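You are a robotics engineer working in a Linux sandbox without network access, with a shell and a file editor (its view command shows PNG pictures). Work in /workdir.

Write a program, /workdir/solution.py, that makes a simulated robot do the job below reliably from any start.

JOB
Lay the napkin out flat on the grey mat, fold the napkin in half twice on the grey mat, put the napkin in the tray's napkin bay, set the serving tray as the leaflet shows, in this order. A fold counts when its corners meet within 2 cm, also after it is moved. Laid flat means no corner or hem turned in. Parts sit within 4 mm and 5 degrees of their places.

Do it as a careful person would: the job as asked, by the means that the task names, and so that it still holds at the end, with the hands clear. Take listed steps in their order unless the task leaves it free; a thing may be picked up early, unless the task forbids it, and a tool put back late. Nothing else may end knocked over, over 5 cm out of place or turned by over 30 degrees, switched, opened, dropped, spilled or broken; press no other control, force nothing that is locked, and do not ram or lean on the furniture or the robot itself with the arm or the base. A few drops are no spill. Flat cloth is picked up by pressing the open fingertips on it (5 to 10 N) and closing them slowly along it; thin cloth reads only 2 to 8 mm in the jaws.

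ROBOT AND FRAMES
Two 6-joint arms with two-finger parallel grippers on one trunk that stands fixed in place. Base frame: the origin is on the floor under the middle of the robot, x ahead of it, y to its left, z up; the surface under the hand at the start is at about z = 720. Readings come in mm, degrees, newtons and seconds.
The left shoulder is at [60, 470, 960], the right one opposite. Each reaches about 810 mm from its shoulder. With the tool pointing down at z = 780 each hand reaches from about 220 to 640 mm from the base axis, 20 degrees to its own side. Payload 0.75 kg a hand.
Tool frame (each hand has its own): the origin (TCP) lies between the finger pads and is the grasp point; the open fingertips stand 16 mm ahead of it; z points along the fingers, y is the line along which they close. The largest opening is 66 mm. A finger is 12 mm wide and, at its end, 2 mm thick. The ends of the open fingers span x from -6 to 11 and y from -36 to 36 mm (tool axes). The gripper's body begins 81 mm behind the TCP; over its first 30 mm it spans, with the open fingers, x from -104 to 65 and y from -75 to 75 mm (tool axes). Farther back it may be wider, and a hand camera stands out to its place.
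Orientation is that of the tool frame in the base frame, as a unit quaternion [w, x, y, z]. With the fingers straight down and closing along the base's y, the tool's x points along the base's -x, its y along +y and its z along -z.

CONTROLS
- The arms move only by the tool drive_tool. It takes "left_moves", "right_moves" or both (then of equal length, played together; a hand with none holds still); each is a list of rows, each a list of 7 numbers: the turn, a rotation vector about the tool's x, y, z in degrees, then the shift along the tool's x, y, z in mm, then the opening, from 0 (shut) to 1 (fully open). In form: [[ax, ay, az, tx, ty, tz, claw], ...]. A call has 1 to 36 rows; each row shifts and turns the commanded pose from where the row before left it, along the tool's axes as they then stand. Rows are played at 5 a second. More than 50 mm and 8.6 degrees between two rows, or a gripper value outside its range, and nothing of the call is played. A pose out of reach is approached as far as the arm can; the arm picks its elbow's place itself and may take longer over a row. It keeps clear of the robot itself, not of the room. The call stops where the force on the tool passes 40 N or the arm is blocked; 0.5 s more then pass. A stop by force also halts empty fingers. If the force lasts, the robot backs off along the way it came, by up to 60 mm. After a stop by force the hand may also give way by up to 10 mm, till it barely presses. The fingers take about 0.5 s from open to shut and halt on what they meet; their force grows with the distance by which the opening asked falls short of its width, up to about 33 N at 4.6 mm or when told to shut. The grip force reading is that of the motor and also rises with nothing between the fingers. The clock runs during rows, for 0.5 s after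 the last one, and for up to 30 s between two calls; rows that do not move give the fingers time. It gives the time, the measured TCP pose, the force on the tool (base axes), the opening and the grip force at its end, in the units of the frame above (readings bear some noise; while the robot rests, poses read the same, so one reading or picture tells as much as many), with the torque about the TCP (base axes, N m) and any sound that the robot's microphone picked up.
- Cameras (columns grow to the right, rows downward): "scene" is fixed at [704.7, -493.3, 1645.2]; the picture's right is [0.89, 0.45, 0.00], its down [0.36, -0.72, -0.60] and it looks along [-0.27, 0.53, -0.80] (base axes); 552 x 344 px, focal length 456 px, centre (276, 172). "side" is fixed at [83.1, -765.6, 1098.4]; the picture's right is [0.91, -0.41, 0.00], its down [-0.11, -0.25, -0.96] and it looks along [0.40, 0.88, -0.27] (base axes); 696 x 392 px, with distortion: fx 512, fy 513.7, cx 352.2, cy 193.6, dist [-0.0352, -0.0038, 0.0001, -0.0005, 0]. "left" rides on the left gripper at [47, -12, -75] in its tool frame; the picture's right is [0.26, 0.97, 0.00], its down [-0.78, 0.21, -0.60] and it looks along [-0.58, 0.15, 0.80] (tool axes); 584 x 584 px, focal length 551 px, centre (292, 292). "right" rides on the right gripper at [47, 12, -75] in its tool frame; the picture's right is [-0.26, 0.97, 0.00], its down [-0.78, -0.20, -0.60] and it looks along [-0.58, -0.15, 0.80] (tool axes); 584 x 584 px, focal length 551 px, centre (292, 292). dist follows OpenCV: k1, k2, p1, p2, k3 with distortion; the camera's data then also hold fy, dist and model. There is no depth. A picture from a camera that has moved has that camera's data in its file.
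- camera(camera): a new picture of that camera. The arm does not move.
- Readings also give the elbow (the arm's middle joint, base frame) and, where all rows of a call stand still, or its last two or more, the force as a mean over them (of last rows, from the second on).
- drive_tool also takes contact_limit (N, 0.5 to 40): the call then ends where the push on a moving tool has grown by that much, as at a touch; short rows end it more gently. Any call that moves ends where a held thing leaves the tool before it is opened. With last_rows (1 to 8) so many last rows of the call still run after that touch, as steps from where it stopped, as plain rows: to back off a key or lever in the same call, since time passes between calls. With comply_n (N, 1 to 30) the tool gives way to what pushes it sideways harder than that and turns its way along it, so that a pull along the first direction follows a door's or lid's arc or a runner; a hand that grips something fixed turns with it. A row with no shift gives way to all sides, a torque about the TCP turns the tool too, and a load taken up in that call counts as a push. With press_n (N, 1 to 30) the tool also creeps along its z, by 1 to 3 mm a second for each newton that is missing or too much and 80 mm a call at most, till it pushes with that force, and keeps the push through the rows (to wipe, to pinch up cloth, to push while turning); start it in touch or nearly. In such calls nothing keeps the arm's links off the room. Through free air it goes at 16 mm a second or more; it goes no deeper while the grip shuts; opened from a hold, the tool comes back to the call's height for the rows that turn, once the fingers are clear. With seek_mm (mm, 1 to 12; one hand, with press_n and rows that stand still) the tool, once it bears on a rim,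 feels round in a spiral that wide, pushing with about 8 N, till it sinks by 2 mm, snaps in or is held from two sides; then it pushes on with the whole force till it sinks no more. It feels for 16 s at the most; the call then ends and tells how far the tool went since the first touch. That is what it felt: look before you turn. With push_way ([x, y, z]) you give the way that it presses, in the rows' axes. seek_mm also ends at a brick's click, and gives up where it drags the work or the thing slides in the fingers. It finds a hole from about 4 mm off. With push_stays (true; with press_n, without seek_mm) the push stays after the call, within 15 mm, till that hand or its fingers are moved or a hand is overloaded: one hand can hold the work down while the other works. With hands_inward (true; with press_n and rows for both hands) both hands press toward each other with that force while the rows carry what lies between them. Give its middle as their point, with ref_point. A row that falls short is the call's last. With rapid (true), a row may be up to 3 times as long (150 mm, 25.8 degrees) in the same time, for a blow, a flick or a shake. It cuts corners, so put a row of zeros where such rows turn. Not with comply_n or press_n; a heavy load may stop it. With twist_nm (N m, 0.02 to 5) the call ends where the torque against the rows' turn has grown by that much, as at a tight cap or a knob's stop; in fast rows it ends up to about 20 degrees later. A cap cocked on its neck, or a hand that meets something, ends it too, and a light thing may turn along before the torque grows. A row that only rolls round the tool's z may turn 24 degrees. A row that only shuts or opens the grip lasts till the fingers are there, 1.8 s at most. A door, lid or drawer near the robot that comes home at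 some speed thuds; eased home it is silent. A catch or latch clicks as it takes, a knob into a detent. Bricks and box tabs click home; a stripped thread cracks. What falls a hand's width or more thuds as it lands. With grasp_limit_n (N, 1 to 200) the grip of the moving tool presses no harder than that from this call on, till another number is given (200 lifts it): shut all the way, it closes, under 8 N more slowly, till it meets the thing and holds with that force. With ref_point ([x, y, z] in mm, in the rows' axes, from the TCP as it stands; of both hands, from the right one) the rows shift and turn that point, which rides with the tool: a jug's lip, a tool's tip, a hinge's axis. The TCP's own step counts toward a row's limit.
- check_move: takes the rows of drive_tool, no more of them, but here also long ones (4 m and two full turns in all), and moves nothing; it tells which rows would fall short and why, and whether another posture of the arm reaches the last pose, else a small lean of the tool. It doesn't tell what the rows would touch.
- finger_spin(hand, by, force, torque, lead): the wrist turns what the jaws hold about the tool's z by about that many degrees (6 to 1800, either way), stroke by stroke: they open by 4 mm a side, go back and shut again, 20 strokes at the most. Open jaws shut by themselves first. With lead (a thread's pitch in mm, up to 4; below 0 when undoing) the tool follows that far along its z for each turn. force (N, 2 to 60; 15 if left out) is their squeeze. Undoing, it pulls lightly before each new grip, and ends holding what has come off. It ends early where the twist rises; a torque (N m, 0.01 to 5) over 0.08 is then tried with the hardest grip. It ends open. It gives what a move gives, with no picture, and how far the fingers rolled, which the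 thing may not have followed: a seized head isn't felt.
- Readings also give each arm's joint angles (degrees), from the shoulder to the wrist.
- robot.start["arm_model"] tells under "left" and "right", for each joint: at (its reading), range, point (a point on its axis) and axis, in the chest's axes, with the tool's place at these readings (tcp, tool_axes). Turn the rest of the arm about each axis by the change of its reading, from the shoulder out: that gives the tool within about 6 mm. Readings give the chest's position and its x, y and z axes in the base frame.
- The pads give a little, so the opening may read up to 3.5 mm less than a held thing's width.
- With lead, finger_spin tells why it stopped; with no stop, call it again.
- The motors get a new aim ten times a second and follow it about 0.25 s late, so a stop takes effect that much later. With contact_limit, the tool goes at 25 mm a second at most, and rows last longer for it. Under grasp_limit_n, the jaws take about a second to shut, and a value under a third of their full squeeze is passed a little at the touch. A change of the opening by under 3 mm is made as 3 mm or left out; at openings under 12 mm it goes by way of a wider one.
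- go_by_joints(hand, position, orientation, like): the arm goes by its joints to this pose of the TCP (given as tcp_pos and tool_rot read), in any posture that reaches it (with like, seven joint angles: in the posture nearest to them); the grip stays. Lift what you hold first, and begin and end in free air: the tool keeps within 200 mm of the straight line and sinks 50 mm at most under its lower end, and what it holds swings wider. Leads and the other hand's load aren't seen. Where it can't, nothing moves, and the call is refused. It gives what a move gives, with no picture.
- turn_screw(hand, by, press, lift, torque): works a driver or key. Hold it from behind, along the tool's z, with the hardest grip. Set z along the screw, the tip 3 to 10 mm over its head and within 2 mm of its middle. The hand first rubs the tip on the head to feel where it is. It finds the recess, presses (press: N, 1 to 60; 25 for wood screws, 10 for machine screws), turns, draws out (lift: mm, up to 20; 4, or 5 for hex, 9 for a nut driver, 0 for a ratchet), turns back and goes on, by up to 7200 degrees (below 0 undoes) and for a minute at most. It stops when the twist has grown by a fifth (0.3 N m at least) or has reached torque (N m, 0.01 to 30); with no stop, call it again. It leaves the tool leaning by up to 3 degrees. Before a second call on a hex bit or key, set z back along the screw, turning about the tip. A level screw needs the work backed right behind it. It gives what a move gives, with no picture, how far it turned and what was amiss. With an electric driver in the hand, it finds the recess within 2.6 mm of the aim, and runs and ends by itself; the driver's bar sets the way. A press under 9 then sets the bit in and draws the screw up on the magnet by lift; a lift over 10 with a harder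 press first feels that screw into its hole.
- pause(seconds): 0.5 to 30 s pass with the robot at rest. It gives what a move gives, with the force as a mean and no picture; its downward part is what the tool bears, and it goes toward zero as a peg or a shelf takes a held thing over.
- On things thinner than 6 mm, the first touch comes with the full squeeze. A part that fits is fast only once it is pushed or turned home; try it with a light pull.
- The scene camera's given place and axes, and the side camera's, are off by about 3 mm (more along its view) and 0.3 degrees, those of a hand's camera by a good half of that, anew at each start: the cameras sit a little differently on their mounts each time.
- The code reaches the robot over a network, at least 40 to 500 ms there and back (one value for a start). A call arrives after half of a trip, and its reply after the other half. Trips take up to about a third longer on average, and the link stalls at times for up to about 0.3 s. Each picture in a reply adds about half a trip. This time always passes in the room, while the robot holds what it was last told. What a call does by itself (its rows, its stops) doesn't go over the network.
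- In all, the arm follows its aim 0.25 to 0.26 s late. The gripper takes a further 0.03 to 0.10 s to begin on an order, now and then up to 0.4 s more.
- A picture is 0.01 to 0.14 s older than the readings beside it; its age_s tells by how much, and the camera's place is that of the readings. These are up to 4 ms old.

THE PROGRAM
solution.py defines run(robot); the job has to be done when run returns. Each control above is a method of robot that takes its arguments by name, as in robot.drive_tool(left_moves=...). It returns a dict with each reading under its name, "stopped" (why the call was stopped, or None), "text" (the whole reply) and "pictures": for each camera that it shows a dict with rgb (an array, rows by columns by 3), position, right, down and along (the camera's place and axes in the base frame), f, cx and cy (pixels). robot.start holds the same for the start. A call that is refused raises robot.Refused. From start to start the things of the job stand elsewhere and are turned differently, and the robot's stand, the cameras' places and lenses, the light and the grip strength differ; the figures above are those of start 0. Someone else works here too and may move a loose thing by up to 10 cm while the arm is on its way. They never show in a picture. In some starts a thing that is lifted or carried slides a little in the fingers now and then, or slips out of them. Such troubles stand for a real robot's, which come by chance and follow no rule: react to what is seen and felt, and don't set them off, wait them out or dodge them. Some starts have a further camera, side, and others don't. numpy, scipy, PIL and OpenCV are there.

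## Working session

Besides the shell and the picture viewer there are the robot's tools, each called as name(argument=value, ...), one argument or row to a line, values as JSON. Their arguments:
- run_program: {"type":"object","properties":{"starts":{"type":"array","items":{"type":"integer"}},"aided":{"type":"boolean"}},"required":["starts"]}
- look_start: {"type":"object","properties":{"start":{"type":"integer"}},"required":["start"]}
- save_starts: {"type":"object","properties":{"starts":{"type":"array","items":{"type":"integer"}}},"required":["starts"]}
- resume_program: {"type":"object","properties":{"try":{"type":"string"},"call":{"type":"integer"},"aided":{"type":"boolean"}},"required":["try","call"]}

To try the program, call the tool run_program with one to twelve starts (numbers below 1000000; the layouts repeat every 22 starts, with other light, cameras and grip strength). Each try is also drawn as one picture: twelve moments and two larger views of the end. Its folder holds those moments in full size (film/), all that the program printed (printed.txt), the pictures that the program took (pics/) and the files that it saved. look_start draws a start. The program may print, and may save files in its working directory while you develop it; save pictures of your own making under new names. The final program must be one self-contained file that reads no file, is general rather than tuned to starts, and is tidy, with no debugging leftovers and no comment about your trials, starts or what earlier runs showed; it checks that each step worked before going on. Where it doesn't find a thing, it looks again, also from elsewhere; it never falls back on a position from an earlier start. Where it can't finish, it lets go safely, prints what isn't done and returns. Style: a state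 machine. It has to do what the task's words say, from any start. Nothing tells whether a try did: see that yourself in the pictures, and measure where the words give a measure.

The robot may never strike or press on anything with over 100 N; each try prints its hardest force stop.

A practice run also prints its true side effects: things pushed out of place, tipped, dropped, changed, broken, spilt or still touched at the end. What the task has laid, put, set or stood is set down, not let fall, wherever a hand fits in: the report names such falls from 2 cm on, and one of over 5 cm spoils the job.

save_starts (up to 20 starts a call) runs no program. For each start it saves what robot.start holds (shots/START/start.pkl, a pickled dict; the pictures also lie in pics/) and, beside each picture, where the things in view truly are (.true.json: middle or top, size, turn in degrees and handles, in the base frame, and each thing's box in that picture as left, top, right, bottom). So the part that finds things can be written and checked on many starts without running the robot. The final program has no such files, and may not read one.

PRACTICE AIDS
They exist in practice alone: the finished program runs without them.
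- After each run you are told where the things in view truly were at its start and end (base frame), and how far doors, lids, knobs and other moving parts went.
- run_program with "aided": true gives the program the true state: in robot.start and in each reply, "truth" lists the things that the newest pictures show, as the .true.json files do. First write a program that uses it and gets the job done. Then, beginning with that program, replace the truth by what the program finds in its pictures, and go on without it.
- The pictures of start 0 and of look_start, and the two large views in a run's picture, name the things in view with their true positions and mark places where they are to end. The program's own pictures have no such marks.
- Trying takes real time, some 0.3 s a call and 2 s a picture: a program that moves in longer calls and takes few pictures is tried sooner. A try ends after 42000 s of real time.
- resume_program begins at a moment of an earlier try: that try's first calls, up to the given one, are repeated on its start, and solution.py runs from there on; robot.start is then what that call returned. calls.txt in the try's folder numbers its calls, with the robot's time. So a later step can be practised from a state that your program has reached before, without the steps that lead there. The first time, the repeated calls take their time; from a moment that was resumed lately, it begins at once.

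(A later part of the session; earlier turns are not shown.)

View /workdir/view/m.png

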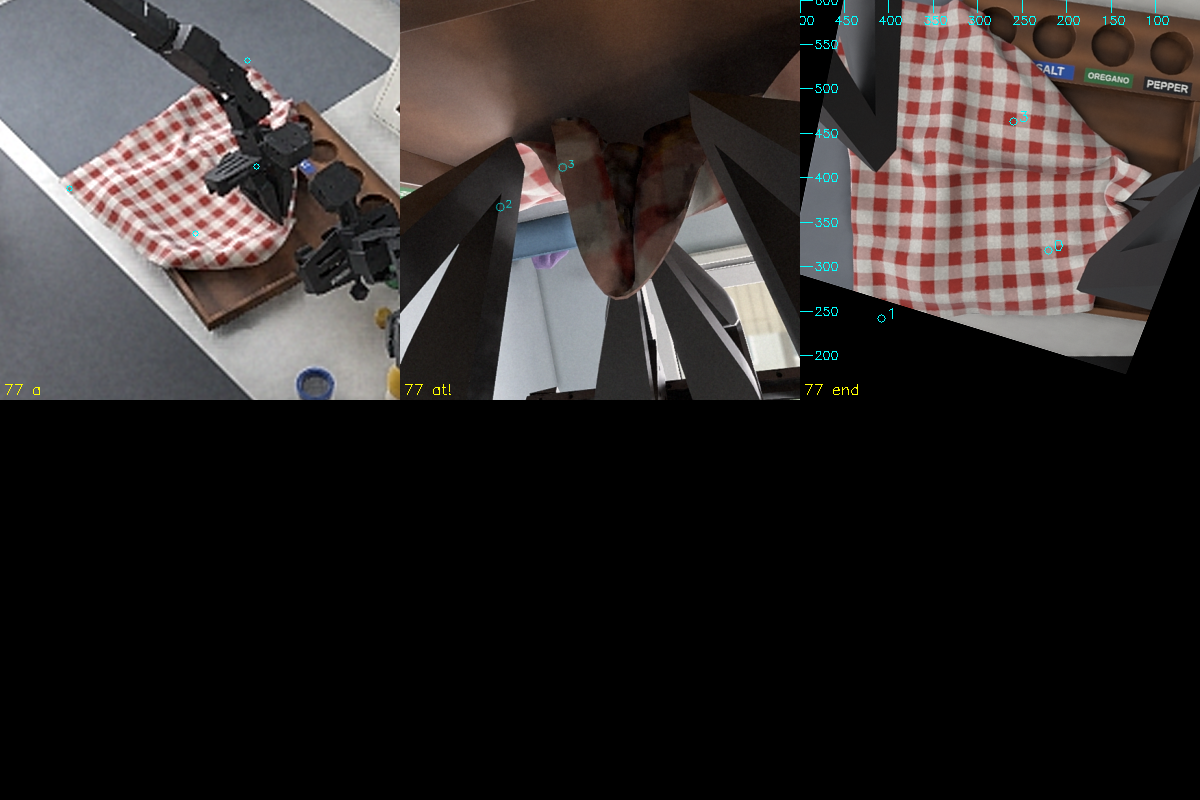

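```bash
cd /workdir; cat src/a_core.py
```

```text
"""Lay out and fold a napkin, put it in the tray's bay and set the condiment tray.

Lengths are in mm and angles in degrees; places are in the robot's base frame.
"""
import cv2
import numpy as np
from scipy import ndimage
from scipy.optimize import least_squares
from scipy.spatial.transform import Rotation

TABLE = 720.0
UP = np.array([0.0, 0.0, 1.0])


class Trouble(Exception):
    """A step did not work out."""


# ---------------------------------------------------------------- geometry

def turn(*vector):
    return Rotation.from_rotvec(np.ravel(vector), degrees=True).as_matrix()


def turn_vector(matrix):
    return Rotation.from_matrix(matrix).as_rotvec(degrees=True)


def turn_between(a, b):
    axis = np.cross(a, b)
    return turn(unit(axis) * np.degrees(np.arctan2(norm(axis), np.dot(a, b))))


def norm(v):
    return np.linalg.norm(v, axis=-1)


def unit(v):
    v = np.asarray(v, float)
    return v / np.maximum(norm(v), 1e-9)[..., None]


def heading(angle):
    return np.array([np.cos(np.radians(angle)), np.sin(np.radians(angle)), 0.0])


def bearing(v):
    return np.degrees(np.arctan2(v[1], v[0]))


def wrap(angle, period=360.0):
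    return (angle + period / 2) % period - period / 2


def at(p, z):
    return np.array([p[0], p[1], z], float)


def ease(t):
    return t * t * (3 - 2 * t)


# -------------------------------------------------------------------- arms

JAW = 66.0          # widest opening
TIP = 16.0          # the fingertips stand this far ahead of the TCP
ROLL = 168.0        # the wrist rolls this far either way
FINGERS_DOWN = np.diag([-1.0, 1.0, -1.0])
CAMERA_PLACE, CAMERA_SIGHT = np.array([47.0, -12.0, -75.0]), np.array([-0.58, 0.15, 0.80])


class Arm:
    """Kinematics of one arm, with the offsets between its motors and its links."""

    LINKS = np.array([[0, 0, 0], [60, 0, 300], [0, 0, 300], [0, 0, 0], [0, 0, 0], [0, 0, 200]], float)
    MOVING = [0, 1, 3, 4, 5, 6]
    GIVE = np.array([0, 1.75, 2.1, 0, 0, 0]) * 1e-4     # degrees for each N mm
    BENCH = np.array([208.0, 615.0, 836.0])     # a corner of the bench that the arms stand on
    HAND = np.array([[0, 0, 16, 26], [0, 0, -40, 26], [-30, 0, -96, 44], [0, 0, -96, 38], [0, 0, -150, 14],
                     [0, 0, -200, 10], [0, 60, -96, 24], [0, -60, -96, 24]], float)  # balls round the hand: place in tool axes, radius

    def __init__(self, name, start):
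        model = start["arm_model"][name]
        self.name = name
        self.shoulder = np.array(model["point"][1]) + start["chest position"]
        s = model["axis"][0][2]
        self.axes = np.array([[0, 0, s], [0, 1, 0], [0, 1, 0], [0, 0, s], [0, 1, 0], [0, 0, s]], float)
        self.limits = np.array(model["range"])[self.MOVING]
        self.offsets = np.zeros(6)
        self.mount = np.zeros(6)
        self.read(start)
        self.command = self.read_pose
        self.opening = min(self.width, JAW)

    def read(self, reply):
        w, x, y, z = reply[self.name + "_tool_rot"]
        self.read_pose = (np.array(reply[self.name + "_tcp_pos"]), Rotation.from_quat([x, y, z, w]).as_matrix())
        self.joints = np.array(reply[self.name + "_joint angles"])[self.MOVING]
        self.width = reply[self.name + "_grip_width"]
        self.force = np.array(reply.get(self.name + "_mean force", reply[self.name + "_force"]))

    def chain(self, q):
        """The tool's pose, and each joint's axis and place."""
        p, R, axes, places = self.shoulder, np.eye(3), [], []
        for axis, link, angle in zip(self.axes, self.LINKS, q):
            axes.append(R @ axis)
            places.append(p)
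            R = R @ turn(axis * angle)
            p = p + R @ link
        return p, R, np.array(axes), np.array(places)

    def solve(self, p, R, near=np.zeros(6)):
        """Joint angles for a pose, elbow up and forearm rolled as in near; None if it is too far or too near."""
        wrist = p - R @ self.LINKS[5] - self.shoulder
        upper, fore, far = norm(self.LINKS[1]), norm(self.LINKS[2]), norm(wrist)
        if not 60 < far < upper + fore - 2:
            return None
        crank = np.degrees(np.arctan2(self.LINKS[1, 0], self.LINKS[1, 2]))
        lean = np.degrees(np.arctan2(norm(wrist[:2]), wrist[2])
                          - np.arccos((upper ** 2 + far ** 2 - fore ** 2) / (2 * upper * far)))
        bend = np.degrees(np.arccos((far ** 2 - upper ** 2 - fore ** 2) / (2 * upper * fore)))
        rest = (turn(0, 0, bearing(wrist)) @ turn(0, lean + bend, 0)).T @ R
        s = self.axes[0, 2]
        roll = s * near[3] + wrap(bearing(rest[:, 2]) - s * near[3], 180)
        rest = turn(0, 0, -roll) @ rest
        pitch = np.degrees(np.arctan2(rest[0, 2], rest[2, 2]))
        spin = bearing((turn(0, -pitch, 0) @ rest)[:, 0])
        return np.array([s * bearing(wrist), lean - crank, bend + crank, s * roll, pitch, s * spin])

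    def reaches(self, p, R, spare=1.0):
        q, margin = self.solve(p, R), spare * np.array([2, 2, 2, 5, 5, 5])
        if q is None or not 23 + margin[2] < q[2] < 155 - margin[2]:
            return False
        hand = p + self.HAND[:, :3] @ R.T
        if np.any(norm(np.maximum(np.abs(hand) - self.BENCH, 0)) < self.HAND[:, 3] + 4 * spare):
            return False
        return bool(np.all(q > self.limits[:, 0] + margin) and np.all(q < self.limits[:, 1] - margin))

    def line(self, first, p, R):
        """Joint angles that take the TCP straight from a posture to a pose, without swinging the wrist over."""
        last = self.solve(p, R)
        if last is None:
            raise Trouble(f"the {self.name} hand cannot reach {np.round(p)}")
        ends = np.array([[*place, *self.stance(place, axes)] for place, axes in (self.chain(first)[:2], (p, R))])
        keys = np.linspace(*ends, 13)
        try:
            q = [first]
            for key in keys[1:-1]:
                q.append(self.solve(key[:3], self.nearest_attitude(key[:3], *key[3:], spare=0.0), q[-1]))
            q = np.array(q + [self.solve(p, R, q[-1])])
            steps = np.abs(np.diff(q[:, 3:], axis=0))
            if (steps.max() < 40 and np.abs(q[:, 3]).max() < 140 and np.abs(q[:, 5]).max() < 174
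                    and steps[np.abs(q[1:, 4]) < 8, 0].sum() < 6):
                return q
        except Trouble:
            pass
        if abs(last[4]) < 3:
            last[3], last[5] = first[3], np.clip(last[3] + last[5] - first[3], -ROLL, ROLL)
        q = np.linspace(first, last, 13)
        share = np.concatenate([[0], np.cumsum(np.clip(np.abs(q[1:, 4] + q[:-1, 4]) / 2 - 6, 0.01, 15))])
        rolled = first[3] + (last[3] - first[3]) * share / share[-1]
        q[:, 3], q[:, 5] = rolled, np.clip(q[:, 5] + q[:, 3] - rolled, -174, 174)
        for joints, key in zip(q[1:-1], keys[1:-1]):
            for _ in range(4):
                here, _, axes, places = self.chain(joints)
                step = np.linalg.lstsq(np.cross(axes[:3], here - places[:3]).T, key[:3] - here, rcond=0.05)[0]
                joints[:3] = np.clip(joints[:3] + np.clip(np.degrees(step), -15, 15), [-170, -100, 25], [170, 68, 153])
        return q

    def yielding(self, q, newtons):
        """How far beyond a posture the soft joints must be sent to press down that hard in it."""
        p, _, axes, places = self.chain(q)
        return (np.cross(p - places, -UP) * axes).sum(1) * self.GIVE * newtons

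    def error(self, q, offsets=None):
        """The shift and turn that take a read pose to the true one."""
        p, R = self.chain(q)[:2]
        true_p, true_R = self.chain(q + (self.offsets if offsets is None else offsets))[:2]
        change = true_R @ R.T
        return true_p - change @ p, change

    @property
    def pose(self):
        shift, change = self.error(self.joints)
        return shift + change @ self.read_pose[0], change @ self.read_pose[1]

    @property
    def place(self):
        return self.pose[0]

    @property
    def tips(self):
        p, R = self.pose
        return p + R[:, 2] * TIP

    def azimuth(self, p):
        return bearing(np.asarray(p[:2]) - self.shoulder[:2])

    def attitude(self, p, lean=0.0, roll=0.0, side=0.0):
        """Fingers down, rolled about themselves, then leaning away from the shoulder and to its left."""
        return turn(0, 0, self.azimuth(p)) @ turn(side, -lean, 0) @ turn(0, 0, roll) @ FINGERS_DOWN

    def stance(self, p, R):
        """The lean, roll and side that attitude() takes for this pose."""
        local = turn(0, 0, -self.azimuth(p)) @ R
        swing = turn_between(-UP, local[:, 2])
        side, back, _ = turn_vector(swing)
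        return -back, bearing((swing.T @ local @ FINGERS_DOWN)[:, 0]), side

    def nearest_attitude(self, p, lean, roll, side=0.0, spare=1.0):
        """The attitude, with its lean changed as little as the arm's reach demands."""
        for change in sorted(range(-70, 71), key=abs):
            R = self.attitude(p, lean + change, roll, side)
            if self.reaches(p, R, spare):
                return R
        raise Trouble(f"the {self.name} hand cannot reach {np.round(p)}")

    def aim(self, p, lean=0.0, yaw=None, opening=None):
        """A stop for Body.go(); with the fingers down the camera looks toward yaw and they close across it."""
        p = np.asarray(p, float)
        roll = 0.0 if yaw is None else np.clip(wrap(yaw - self.azimuth(p)), -ROLL, ROLL)
        return p, self.nearest_attitude(p, lean, roll), opening

    def standing(self, spot, yaw, rise=50.0):
        """The most upright pose with both fingertips on a spot, closing across yaw; None if there is none."""
        for tilt in sorted(range(-34, 39, 2), key=abs):
            R = turn(0, 0, yaw) @ turn(0, -tilt, 0) @ FINGERS_DOWN
            p = spot - R[:, 2] * TIP
            if self.reaches(p, R, 1.5) and self.reaches(p + rise * UP, R, 1.5):
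                return p, R
        return None

    def sighting(self, eye, target, yaw=None):
        """A stop that puts the hand's camera at eye, looking at target; None if it is out of reach."""
        mirror = np.array([1, 1 if self.name == "left" else -1, 1])
        way = unit(np.asarray(target, float) - eye)
        yaw = bearing(way) if yaw is None else yaw
        tilt = np.degrees(np.arctan2(way @ heading(yaw), -way[2]))
        R = turn(0, 0, yaw) @ turn(0, 36 - tilt, 0) @ FINGERS_DOWN
        R = turn_between(R @ (CAMERA_SIGHT * mirror), way) @ R
        p = eye - R @ (CAMERA_PLACE * mirror)
        return (p, R, JAW) if self.reaches(p, R) else None


# ---------------------------------------------------------------- pictures

FINGER_SHAPES = ([[0, 118], [135, 105], [132, 195], [0, 435]],
                 [[445, 245], [472, 192], [584, 255], [584, 584], [505, 584]])


class View:
    """A picture with its camera; a hand camera's place follows the arm's calibration."""

    def __init__(self, name, picture, arm=None):
        self.name, self.arm, self.rgb = name, arm, np.asarray(picture["rgb"])
        self.focal = np.array([picture["f"], picture.get("fy", picture["f"])])
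        self.centre = np.array([picture["cx"], picture["cy"]])
        self.bulge = np.array(picture.get("dist", [0.0, 0.0]))[:2]
        u, _, v = np.linalg.svd(np.array([picture["right"], picture["down"], picture["along"]]).T)
        self.given = (np.array(picture["position"], float), u @ v)
        self.joints = arm.joints if arm else None
        self.width = arm.width if arm else None
        self.locate()

    def located(self, offsets, mount):
        p, R = self.given
        shift, change = self.arm.error(self.joints, offsets)
        return shift + change @ (p + R @ mount[3:]), change @ R @ turn(mount[:3])

    def locate(self):
        self.eye, self.axes = self.located(self.arm.offsets, self.arm.mount) if self.arm else self.given

    def project(self, points):
        """Pixel indices of points; those behind the camera land far outside."""
        c = (np.asarray(points, float) - self.eye) @ self.axes
        x = np.where(c[..., 2:] > 1, c[..., :2] / np.maximum(c[..., 2:], 1), 50.0)
        r2 = np.minimum((x ** 2).sum(-1, keepdims=True), 1.5)
        return x * (1 + self.bulge[0] * r2 + self.bulge[1] * r2 ** 2) * self.focal + self.centre - 0.5

    def own_rays(self, pixels):
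        x = seen = (np.asarray(pixels, float) + 0.5 - self.centre) / self.focal
        for _ in range(4):
            r2 = (x ** 2).sum(-1, keepdims=True)
            x = seen / (1 + self.bulge[0] * r2 + self.bulge[1] * r2 ** 2)
        return unit(np.concatenate([x, np.ones_like(x[..., :1])], -1))

    def on_level(self, pixels, z):
        rays = self.own_rays(pixels) @ self.axes.T
        return self.eye + rays * ((z - self.eye[2]) / np.minimum(rays[..., 2:], -1e-3))

    def free(self):
        """The part of the picture that the open fingers leave free."""
        mask = np.ones(self.rgb.shape[:2], np.uint8)
        if self.arm:
            for shape in FINGER_SHAPES:
                cv2.fillPoly(mask, [np.array(shape)], 0)
            mask = cv2.erode(mask if self.name == "left" else mask[:, ::-1].copy(), np.ones((11, 11), np.uint8))
        return mask


# ------------------------------------------------------------------ motion

class Body:
    """Both arms and the cameras, moved in true poses."""

    ROW_MM, ROW_DEGREES, ROWS = 46.0, 7.9, 36

    def __init__(self, robot):
        self.robot = robot
        self.left, self.right = Arm("left", robot.start), Arm("right", robot.start)
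        self.arms = (self.left, self.right)

    def other(self, arm):
        return self.right if arm is self.left else self.left

    def take(self, reply):
        for arm in self.arms:
            arm.read(reply)
        return reply

    def view(self, camera):
        arm = camera if isinstance(camera, Arm) else None
        name = arm.name if arm else camera
        return View(name, self.robot.camera(camera=name)["pictures"][name], arm)

    def wait(self, seconds):
        self.take(self.robot.pause(seconds=seconds))

    def drive(self, aims, **options):
        """Play rows through the aims, {arm: [(place, axes, opening), ...]} as the motors read them.

        Returns why they were cut short, or None.
        """
        count = len(next(iter(aims.values())))
        for first in range(0, count, self.ROWS):
            moves = {}
            for arm, poses in aims.items():
                rows = moves[arm.name + "_moves"] = []
                for p, R, opening in poses[first:first + self.ROWS]:
                    last_p, last_R = arm.command
                    row = [*turn_vector(last_R.T @ R), *(last_R.T @ (p - last_p)), np.clip(opening / JAW, 0, 1)]
                    rows.append([float(v) for v in row])
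                    arm.command, arm.opening = (p, R), opening
            reply = self.take(self.robot.drive_tool(**moves, **options))
            stopped = reply["stopped"] or next((key for key in reply if "out of reach" in key), None)
            if stopped or "press_n" in options:
                for arm in aims:
                    arm.command = arm.read_pose
            if stopped:
                return stopped
        return None

    def follow(self, curves, speed=200.0, **options):
        """Move along curves, {arm: t -> (joint angles, opening)} with t from 0 to 1, at up to speed mm/s."""
        gaps = {}
        for arm, curve in curves.items():
            p, R = arm.chain(curve(0)[0] - arm.offsets)[:2]
            gaps[arm] = arm.command[0] - p, turn_vector(arm.command[1] @ R.T)

        def aims_at(arm, times):
            for t in times:
                q, opening = curves[arm](t)
                p, R = arm.chain(q - arm.offsets)[:2]
                yield p + gaps[arm][0] * (1 - t), turn(gaps[arm][1] * (1 - t)) @ R, opening

        fine = np.linspace(0, 1, 61)
        effort = np.zeros(len(fine) - 1)
        for arm, curve in curves.items():
            poses = list(aims_at(arm, fine))
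            effort = np.maximum(effort, np.abs(np.diff([curve(t)[0] for t in fine], axis=0)).max(1) / 14)
            effort = np.maximum(effort, [max(norm(b[0] - a[0]) / min(speed / 5, self.ROW_MM),
                                             norm(turn_vector(a[1].T @ b[1])) / self.ROW_DEGREES)
                                         for a, b in zip(poses, poses[1:])])
        done = np.concatenate([[0], np.cumsum(effort + 1e-6)])
        ramp = 2 if done[-1] > 2 else 0
        for count in range(int(np.ceil(done[-1])) + ramp, 400):
            steps = np.minimum(np.minimum(np.arange(count) + 1, count - np.arange(count)), ramp + 1)
            times = np.interp(np.cumsum(steps) / steps.sum() * done[-1], done, fine)
            aims = {arm: list(aims_at(arm, times)) for arm in curves}
            if all(norm(b[0] - a[0]) < 49.5 and norm(turn_vector(a[1].T @ b[1])) < 8.5
                   for arm, poses in aims.items() for a, b in zip([arm.command] + poses, poses)):
                return self.drive(aims, **options)
        raise Trouble("no smooth way was found for the arm")

    def route(self, arm, *stops):
        """A curve from here through stops (place, axes, opening); None keeps a value."""
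        joints, openings = [arm.joints + arm.offsets], [arm.opening]
        for p, R, opening in stops:
            if R is None:
                R = arm.nearest_attitude(p, *arm.stance(*arm.chain(joints[-1])[:2]))
            joints += list(arm.line(joints[-1], p, R)[1:])
            openings.append(openings[-1] if opening is None else opening)
        table = np.column_stack([joints, np.interp(np.linspace(0, 1, len(joints)), np.linspace(0, 1, len(openings)), openings)])

        def curve(t):
            row = np.array([np.interp(t, np.linspace(0, 1, len(table)), column) for column in table.T])
            return row[:6], row[6]
        return curve

    def move(self, stops, **options):
        """Take arms through their stops, {arm: [stop, ...]}; a way that falls short is taken up again."""
        for _ in range(3):
            stopped = self.follow({arm: self.route(arm, *way) for arm, way in stops.items()}, **options)
            if not stopped or "out of reach" not in stopped:
                return stopped
            stops = {arm: way[-1:] for arm, way in stops.items()}
        raise Trouble("an arm did not get where it was sent")

    def go(self, arm, *stops, **options):
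        return self.move({arm: stops}, **options)

    def go_both(self, left_stops, right_stops, **options):
        return self.move({self.left: left_stops, self.right: right_stops}, **options)

    def grip(self, arm, opening, rows=1, **options):
        return self.drive({arm: [(*arm.command, w) for w in np.linspace(arm.opening, opening, rows + 1)[1:]]},
                          **options)

    def shift(self, arm, by, rows=1, **options):
        """Move the command by a true shift, leaving the joints' lag as it is."""
        p, R = arm.command
        by = arm.error(arm.joints)[1].T @ np.asarray(by, float)
        return self.drive({arm: [(p + by * (k + 1) / rows, R, arm.opening) for k in range(rows)]}, **options)

    def settle(self, arm, p, R=None, within=1.5, tries=3):
        """Work off what the soft joints lag behind a pose."""
        for _ in range(tries):
            here, axes = arm.pose
            twist = np.zeros(3) if R is None else turn_vector(R @ axes.T)
            if norm(p - here) < within and norm(twist) < within / 2:
                break
            step = (p - here) * min(1.0, 20 / max(norm(p - here), 1e-6))
            if self.drive({arm: [(arm.command[0] + step, turn(np.clip(twist, -3, 3)) @ arm.command[1], arm.opening)]}):
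                break

    def bear(self, arm, poses, newtons):
        """Press the fingertips down through poses (place of the tips, axes, opening)."""
        aims = []
        for tips, R, opening in poses:
            q = arm.solve(tips - R[:, 2] * TIP, R, arm.joints)
            aims.append((*arm.chain(q + arm.yielding(q, newtons) - arm.offsets)[:2], opening))
        return self.drive({arm: aims})

    def touch(self, arm, spot, R, opening, within=1.5):
        """Set the fingertips down on a spot; returns the spot at the height at which they met it."""
        over, miss = spot - R[:, 2] * TIP, np.zeros(3)
        self.go(arm, (over + 50 * UP, R, opening), (over + 14 * UP, R, opening), speed=160)
        for _ in range(3):
            self.settle(arm, over + 7 * UP - miss, R, within=1.0, tries=2)
            self.bear(arm, [(spot - miss + UP * z, R, opening) for z in (4, 0, 0)], 7)
            off = at(arm.tips - spot, 0)
            if abs(off @ R[:, 1]) < within and norm(off) < 2.5 * within:
                break
            miss = miss + 0.7 * off
            self.shift(arm, 15 * UP, rows=2)
        return arm.tips

    def pinch(self, arm, spot, R, opening, newtons=9.0, within=1.5):
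        """Gather flat cloth between the fingertips."""
        spot = self.touch(arm, spot, R, opening, within)
        widths = [opening, *np.linspace(opening, 0, 2 + int(opening / 5))]
        for _ in range(3):
            if not self.bear(arm, [(spot, R, width) for width in widths], newtons):
                break
            widths = np.linspace(arm.width, 0, 2 + int(arm.width / 5))
        return spot
```

```bash
cd /workdir; cat src/z_dev.py; cat dev/lib1.py; cat mk.sh go.sh
```

```text
# ==== development only ====
import pickle, time
np.set_printoptions(suppress=True, precision=1, linewidth=200)
class _D: n = 0; truth = {}; t0 = time.time(); log = []; now = 0; last = None; tag = ''
class _Spy:
    def __init__(s, robot):
        s._r = robot; s.start = robot.start; s.Refused = robot.Refused; _D.last = robot.start; _D.t0 = time.time(); _D.calls = 0
        for t in robot.start.get('truth', []): _D.truth[t['name']] = t
    def __getattr__(s, name):
        f = getattr(s._r, name)
        def call(**kw):
            r = f(**kw); _D.calls += 1
            for t in r.get('truth') or []: _D.truth[t['name']] = t
            if 'time' in r: _D.now = r['time']; _D.last = r
            open('text.txt','a').write(f'--- {_D.calls} {name} {[(k,len(v) if isinstance(v,list) else v) for k,v in kw.items()]}\n'+r.get('text','')+'\n')
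            for k in r:
                if 'out of reach' in k: print('   SHORT', _D.calls, k[:10], r[k], flush=True)
            if r.get('stopped'): print('   STOP', name, r['stopped'], flush=True)
            if name == 'camera':
                p = dict(r['pictures'][kw['camera']])
                p.update(cam=kw['camera'], tag=_D.tag, truth=r.get('truth'), calls=_D.calls, cal={a.name: (a.offsets, a.mount) for a in _D.body.arms},
                         read={k: v for k, v in _D.last.items() if k not in ('pictures', 'text', 'truth', 'arm_model')})
                pickle.dump(p, open(f'p{_D.n:03d}.pkl', 'wb')); _D.n += 1
            return r
        return call
def dev_body(robot):
    _D.body = Body(_Spy(robot)) if 'arm_model' in robot.start else None
    if _D.body is None:
        robot.start['arm_model'] = pickle.load(open('/workdir/shots/0/start.pkl', 'rb'))['arm_model']
        _D.body = Body(_Spy(robot))
    return _D.body
def show(arm, tag=''):
    p = arm.place; lean, yaw, side = arm.stance(*arm.pose); yaw += arm.azimuth(p)
    print(f'[{_D.calls}] t={_D.now} real={time.time() - _D.t0:.0f}', tag, arm.name, p, f'lean {lean:.1f} side {side:.1f} yaw {yaw:.1f} w {arm.width}', 'F', arm.force, flush=True)
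def nap(tag=''):
    t = _D.truth.get('napkin')
    if t: print(f'[{_D.calls}] t={_D.now} real={time.time() - _D.t0:.0f}', tag, 'NAP', np.array(t['own_corners']).astype(int).tolist(), 'open', t['lies_open'], 'top', t['top_z'],
                {k: v for k, v in t.items() if k not in ('own_corners', 'lies_open', 'top_z', 'name', 'centre', 'corners')}, flush=True)
def pic(b, cam, tag=''):
    _D.tag = tag; v = b.view(cam); _D.tag = ''; return v
def corners(): return np.array(_D.truth['napkin']['own_corners'])
CAL = {0: ([0.49, -0.24, 0.06, 0.15, -0.57, -0.59, -0.03, -0.08, -0.04, -0.34, 0.55, -3.87], [0.43, -0.07, -0.17, -2.81, 2.13, 2.0, 0.18, 0.01, 0.01, -0.1, 1.25, 0.32]),
       3: ([-0.14, -0.22, 0.55, 0.44, -0.07, -0.29, 0.11, -0.24, -0.07, -0.92, -1.06, -0.46], [-0.04, 0.12, -0.04, 0.07, 0.72, -4.19, 0.18, 0.02, 0.02, -0.54, -0.83, 2.7]),
       10: ([-0.21, 0.22, -0.36, 0.44, 0.45, -1.82, -0.11, -0.05, -0.02, -1.07, 0.14, -0.43], [-0.94, -0.19, 0.43, 2.69, -0.52, -1.23, -0.19, 0.07, 0.06, -1.13, -0.41, -3.04])}
import os
def start_no(): return int(os.getcwd().split('start')[-1].split('_')[0])
def load_cal(b):
    f = f'/workdir/cal/{start_no()}.pkl'
    c = pickle.load(open(f, 'rb')) if os.path.exists(f) else CAL[start_no()]
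    for a, v in zip(b.arms, c):
        a.offsets, a.mount = np.array(v[:6]), np.array(v[6:])
        if _D.last[a.name + '_grip_force'] > 5: a.opening = 0
def save_cal(b):
    os.makedirs('/workdir/cal', exist_ok=True)
    pickle.dump([np.r_[a.offsets, a.mount] for a in b.arms], open(f'/workdir/cal/{start_no()}.pkl', 'wb'))
def variant():
    n=0
    while True:
        try: os.mkdir(f'/workdir/var/{n}'); print('VARIANT',n); return n
        except FileExistsError: n+=1
def pinch(b,arm,p,yaw,opening=50,force=6,lean=0,rows=6,level=TABLE,tag=''):
    tip,R=arm.standing(at(p,level),yaw)
    b.go(arm,(tip+UP*50,R,opening)); 
    if tag: pic(b,arm,tag+' above')
    b.go(arm,(tip+UP*10,R,opening),speed=100); b.settle(arm,tip+UP*8,R,tries=1)
    way=[float(v) for v in R.T@-UP]
    b.grip(arm,opening,4,press_n=force,push_way=way)
    b.grip(arm,0,rows,press_n=force,push_way=way); show(arm,'pinched')
def unpinch(b,arm,opening=44,force=4,rows=5):
    way=[float(v) for v in arm.pose[1].T@-UP]
    b.grip(arm,0,3,press_n=force,push_way=way)
    b.grip(arm,opening,rows,press_n=force,push_way=way)
def survey(b,tag,c=(480,250)):
    L=b.left; c=at(c,720)
    for back in (60,100,140,180,220):
        s=L.sighting(c+UP*520-heading(L.azimuth(c))*back,c-heading(L.azimuth(c))*40,L.azimuth(c))
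        if s: break
    b.go(L,(L.place+UP*70,None,None),s,speed=230); v=pic(b,L,tag); nap(tag); return v
def look_hang(b,arm,grip,z,tag,dist=340):
    target=at(grip,z); base=bearing(target-arm.shoulder)
    stops=[(a,arm.sighting(target-heading(base+a)*dist,target)) for a in range(-80,81,5)]
    stops=[(a,s) for a,s in stops if s and (90 if z>1000 else 240)<s[0][0]<560]
    a0,a1=stops[0][0],stops[-1][0]; mid=np.clip(0,a0+40,a1-40) if a1-a0>80 else (a0+a1)/2
    V=[]
    for a in (mid-40,mid,mid+40):
        k=min(stops,key=lambda s:abs(s[0]-a)); b.go(arm,k[1],speed=240); V.append(pic(b,arm,f'{tag} {k[0]}'))
    return Hanging(V,grip)
def take_from_below(b,R,h):
    m,_=h.section(15); m=h.tip+np.clip(m-h.tip,-8,15)*[0.7,0.7,1]; Rr=R.aim(m,155)[1]; z=Rr[:,2]; p=m-z*8
    b.go(R,(p-z*70-UP*10,Rr,66)); b.go(R,(p-z*10,Rr,66),speed=120); b.settle(R,p,tries=1); pic(b,R,'below'); b.grip(R,0,2); show(R,'A')
def take_hem(b,L,h,height=60):
    m,e=h.section(height); print('section',m,e)
    best=None
    for s in (1,-1):
        for off in range(-40,41,10):
            for lean in (80,70,60):
                way=bearing(-s*e)+off; Rr=turn(0,0,way)@turn(0,-lean,0)@FINGERS_DOWN; p=m+s*e+heading(way)*5
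                if L.reaches(p,Rr) and L.reaches(p-Rr[:,2]*80,Rr):
                    cost=abs(off)+0.5*(80-lean)+0.6*max(0,abs(wrap(way-L.azimuth(p)))-30)
                    if best is None or cost<best[0]: best=(cost,p,Rr,off,lean,way)
    _,p,Rr,*r=best; print('hem',p,r); z=Rr[:,2]
    b.go(L,(p-z*80,Rr,66)); pic(b,L,'hem near'); b.go(L,(p-z*10,Rr,66),speed=120); b.settle(L,p,tries=1); pic(b,L,'hem at'); b.grip(L,0,2); show(L,'P')
def pair(b,pr,pl,leanL=0,leanR=60,rollR=0):
    pr=np.array(pr,float); pl=np.array(pl,float)
    return b.left.aim(pl,leanL,bearing(pr-pl)), b.right.aim(pr,leanR,b.right.azimuth(pr)+rollR)
def overhead(b,c,tag,h=450,back=90):
    L=b.left; c=at(c,720)
    s=next(filter(None,(L.sighting(c+UP*z-heading(L.azimuth(c))*k,c+heading(L.azimuth(c))*40,L.azimuth(c)) for z in range(h,200,-20) for k in range(back,260,30))))
    b.go(L,s,speed=230); v=pic(b,L,tag); nap(tag); return v
def inward(c,k):
    return unit(unit(at(c[(k+1)%4]-c[k],0))+unit(at(c[(k+3)%4]-c[k],0)))
def near_yaw(arm,p,yaw,want=None):
    want=arm.azimuth(p) if want is None else want
    return want+wrap(yaw-want,180)
def slide(b,arm,p,q,yaw,yaw2=None,opening=60,force=4,level=TABLE,step=20):
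    """press at p, slide to q"""
    yaw2=yaw if yaw2 is None else yaw2
    tip,R=arm.standing(at(p,level),yaw)
    b.go(arm,(tip+UP*50,R,opening)); b.go(arm,(tip+UP*8,R,opening),speed=100)
    way=[float(v) for v in R.T@-UP]
    b.grip(arm,opening,4,press_n=force,push_way=way); show(arm,'pressed')
    z=arm.place[2]; q,R2=arm.standing(at(q,level),yaw2)
    b.go(arm,(at(q,z),R2,opening),speed=step*5,press_n=force,push_way=way); show(arm,'slid')
    b.go(arm,(arm.place+UP*70,None,66))
def carry(b,arm,q,yaw,h=60,end=12,speed=110,bow=0,tag=None):
    """carry what is pinched so that the fingertips come over q"""
    p,R=arm.pose; p=p+R[:,2]*TIP; q=at(q,TABLE); side=np.cross(UP,unit(q-at(p,TABLE))); S=[]
    for t,z in ((0.08,0.55*h),(0.25,h),(0.5,h),(0.8,h),(0.95,0.6*h+0.4*end),(1,end)):
        s=at(p+(q-p)*t+side*bow*np.sin(np.pi*t),TABLE+z); S.append((*arm.standing(s,yaw,0),None))
    if tag:
        b.go(arm,*S[:3],speed=speed); pic(b,'scene',tag+' mid'); nap('mid'); b.go(arm,*S[3:],speed=speed); pic(b,'scene',tag+' end')
    else: b.go(arm,*S,speed=speed)
    nap('carried'); show(arm)
def let_go(b,arm,opening=50):
    b.grip(arm,opening,3); b.go(arm,(arm.place+UP*80,None,66),speed=150)
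def sweep(b,q,yaw,yaw2,h,pivot=None,end=12,speed=110,tag=None):
    L=b.left; p,R=L.pose; p=at(p+R[:,2]*TIP,TABLE); q=at(q,TABLE); S=[]
    for s,z in ((0.06,0.4*h),(0.2,0.8*h),(0.4,h),(0.6,h),(0.8,0.8*h),(0.95,0.35*h+0.6*end),(1,end)):
        if pivot is None: x=p+(q-p)*s+UP*z
        else:
            o=at(pivot,TABLE); r=norm(p-o)+(norm(q-o)-norm(p-o))*s; w=bearing(p-o)+wrap(bearing(q-o)-bearing(p-o))*s
            x=o+heading(w)*np.sqrt(r*r-z*z)+UP*z
        S.append((*L.standing(x,yaw+(yaw2-yaw)*min(1,s*1.2),0),None))
    b.go(L,*S,speed=speed)
    if tag: pic(b,'scene',tag); nap(tag); show(L)
def hems(c,a,t,o):
    e=unit(at(c[o]-c[a],0)); f=np.cross(UP,e); f*=np.sign(f@(c[t]-c[a])); return e,f
def pinch2(b,p,yaw,opening):
    L=b.left
    for k in range(2):
        c=corners(); pinch(b,L,p,yaw,opening=opening,force=8+2*k,rows=8+4*k)
        if L.width>0.5: return True
        pic(b,'scene'); print('missed',corners()-c); b.go(L,(L.place+UP*30,None,None)); p=p+(corners()-c)[np.argmin(norm(c-p))]
    return False
cd /workdir; F=""; for n in "$@"; do F="$F dev/$n.py"; done; cat src/[a-y]_*.py src/z_dev.py $F > solution.py; python3 -m py_compile solution.py
cd /workdir; sh mk.sh lib1 lib2 $1; rm -rf var; mkdir var
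for i in $(seq 1 ${4:-1}); do python3 tools/dry.py $2 $3 2>&1 | grep -i -e 'dry:' -e error -e Trouble -e 'solution.py", line' | cut -c1-200 | head -8; done; rm -rf var; mkdir var
```

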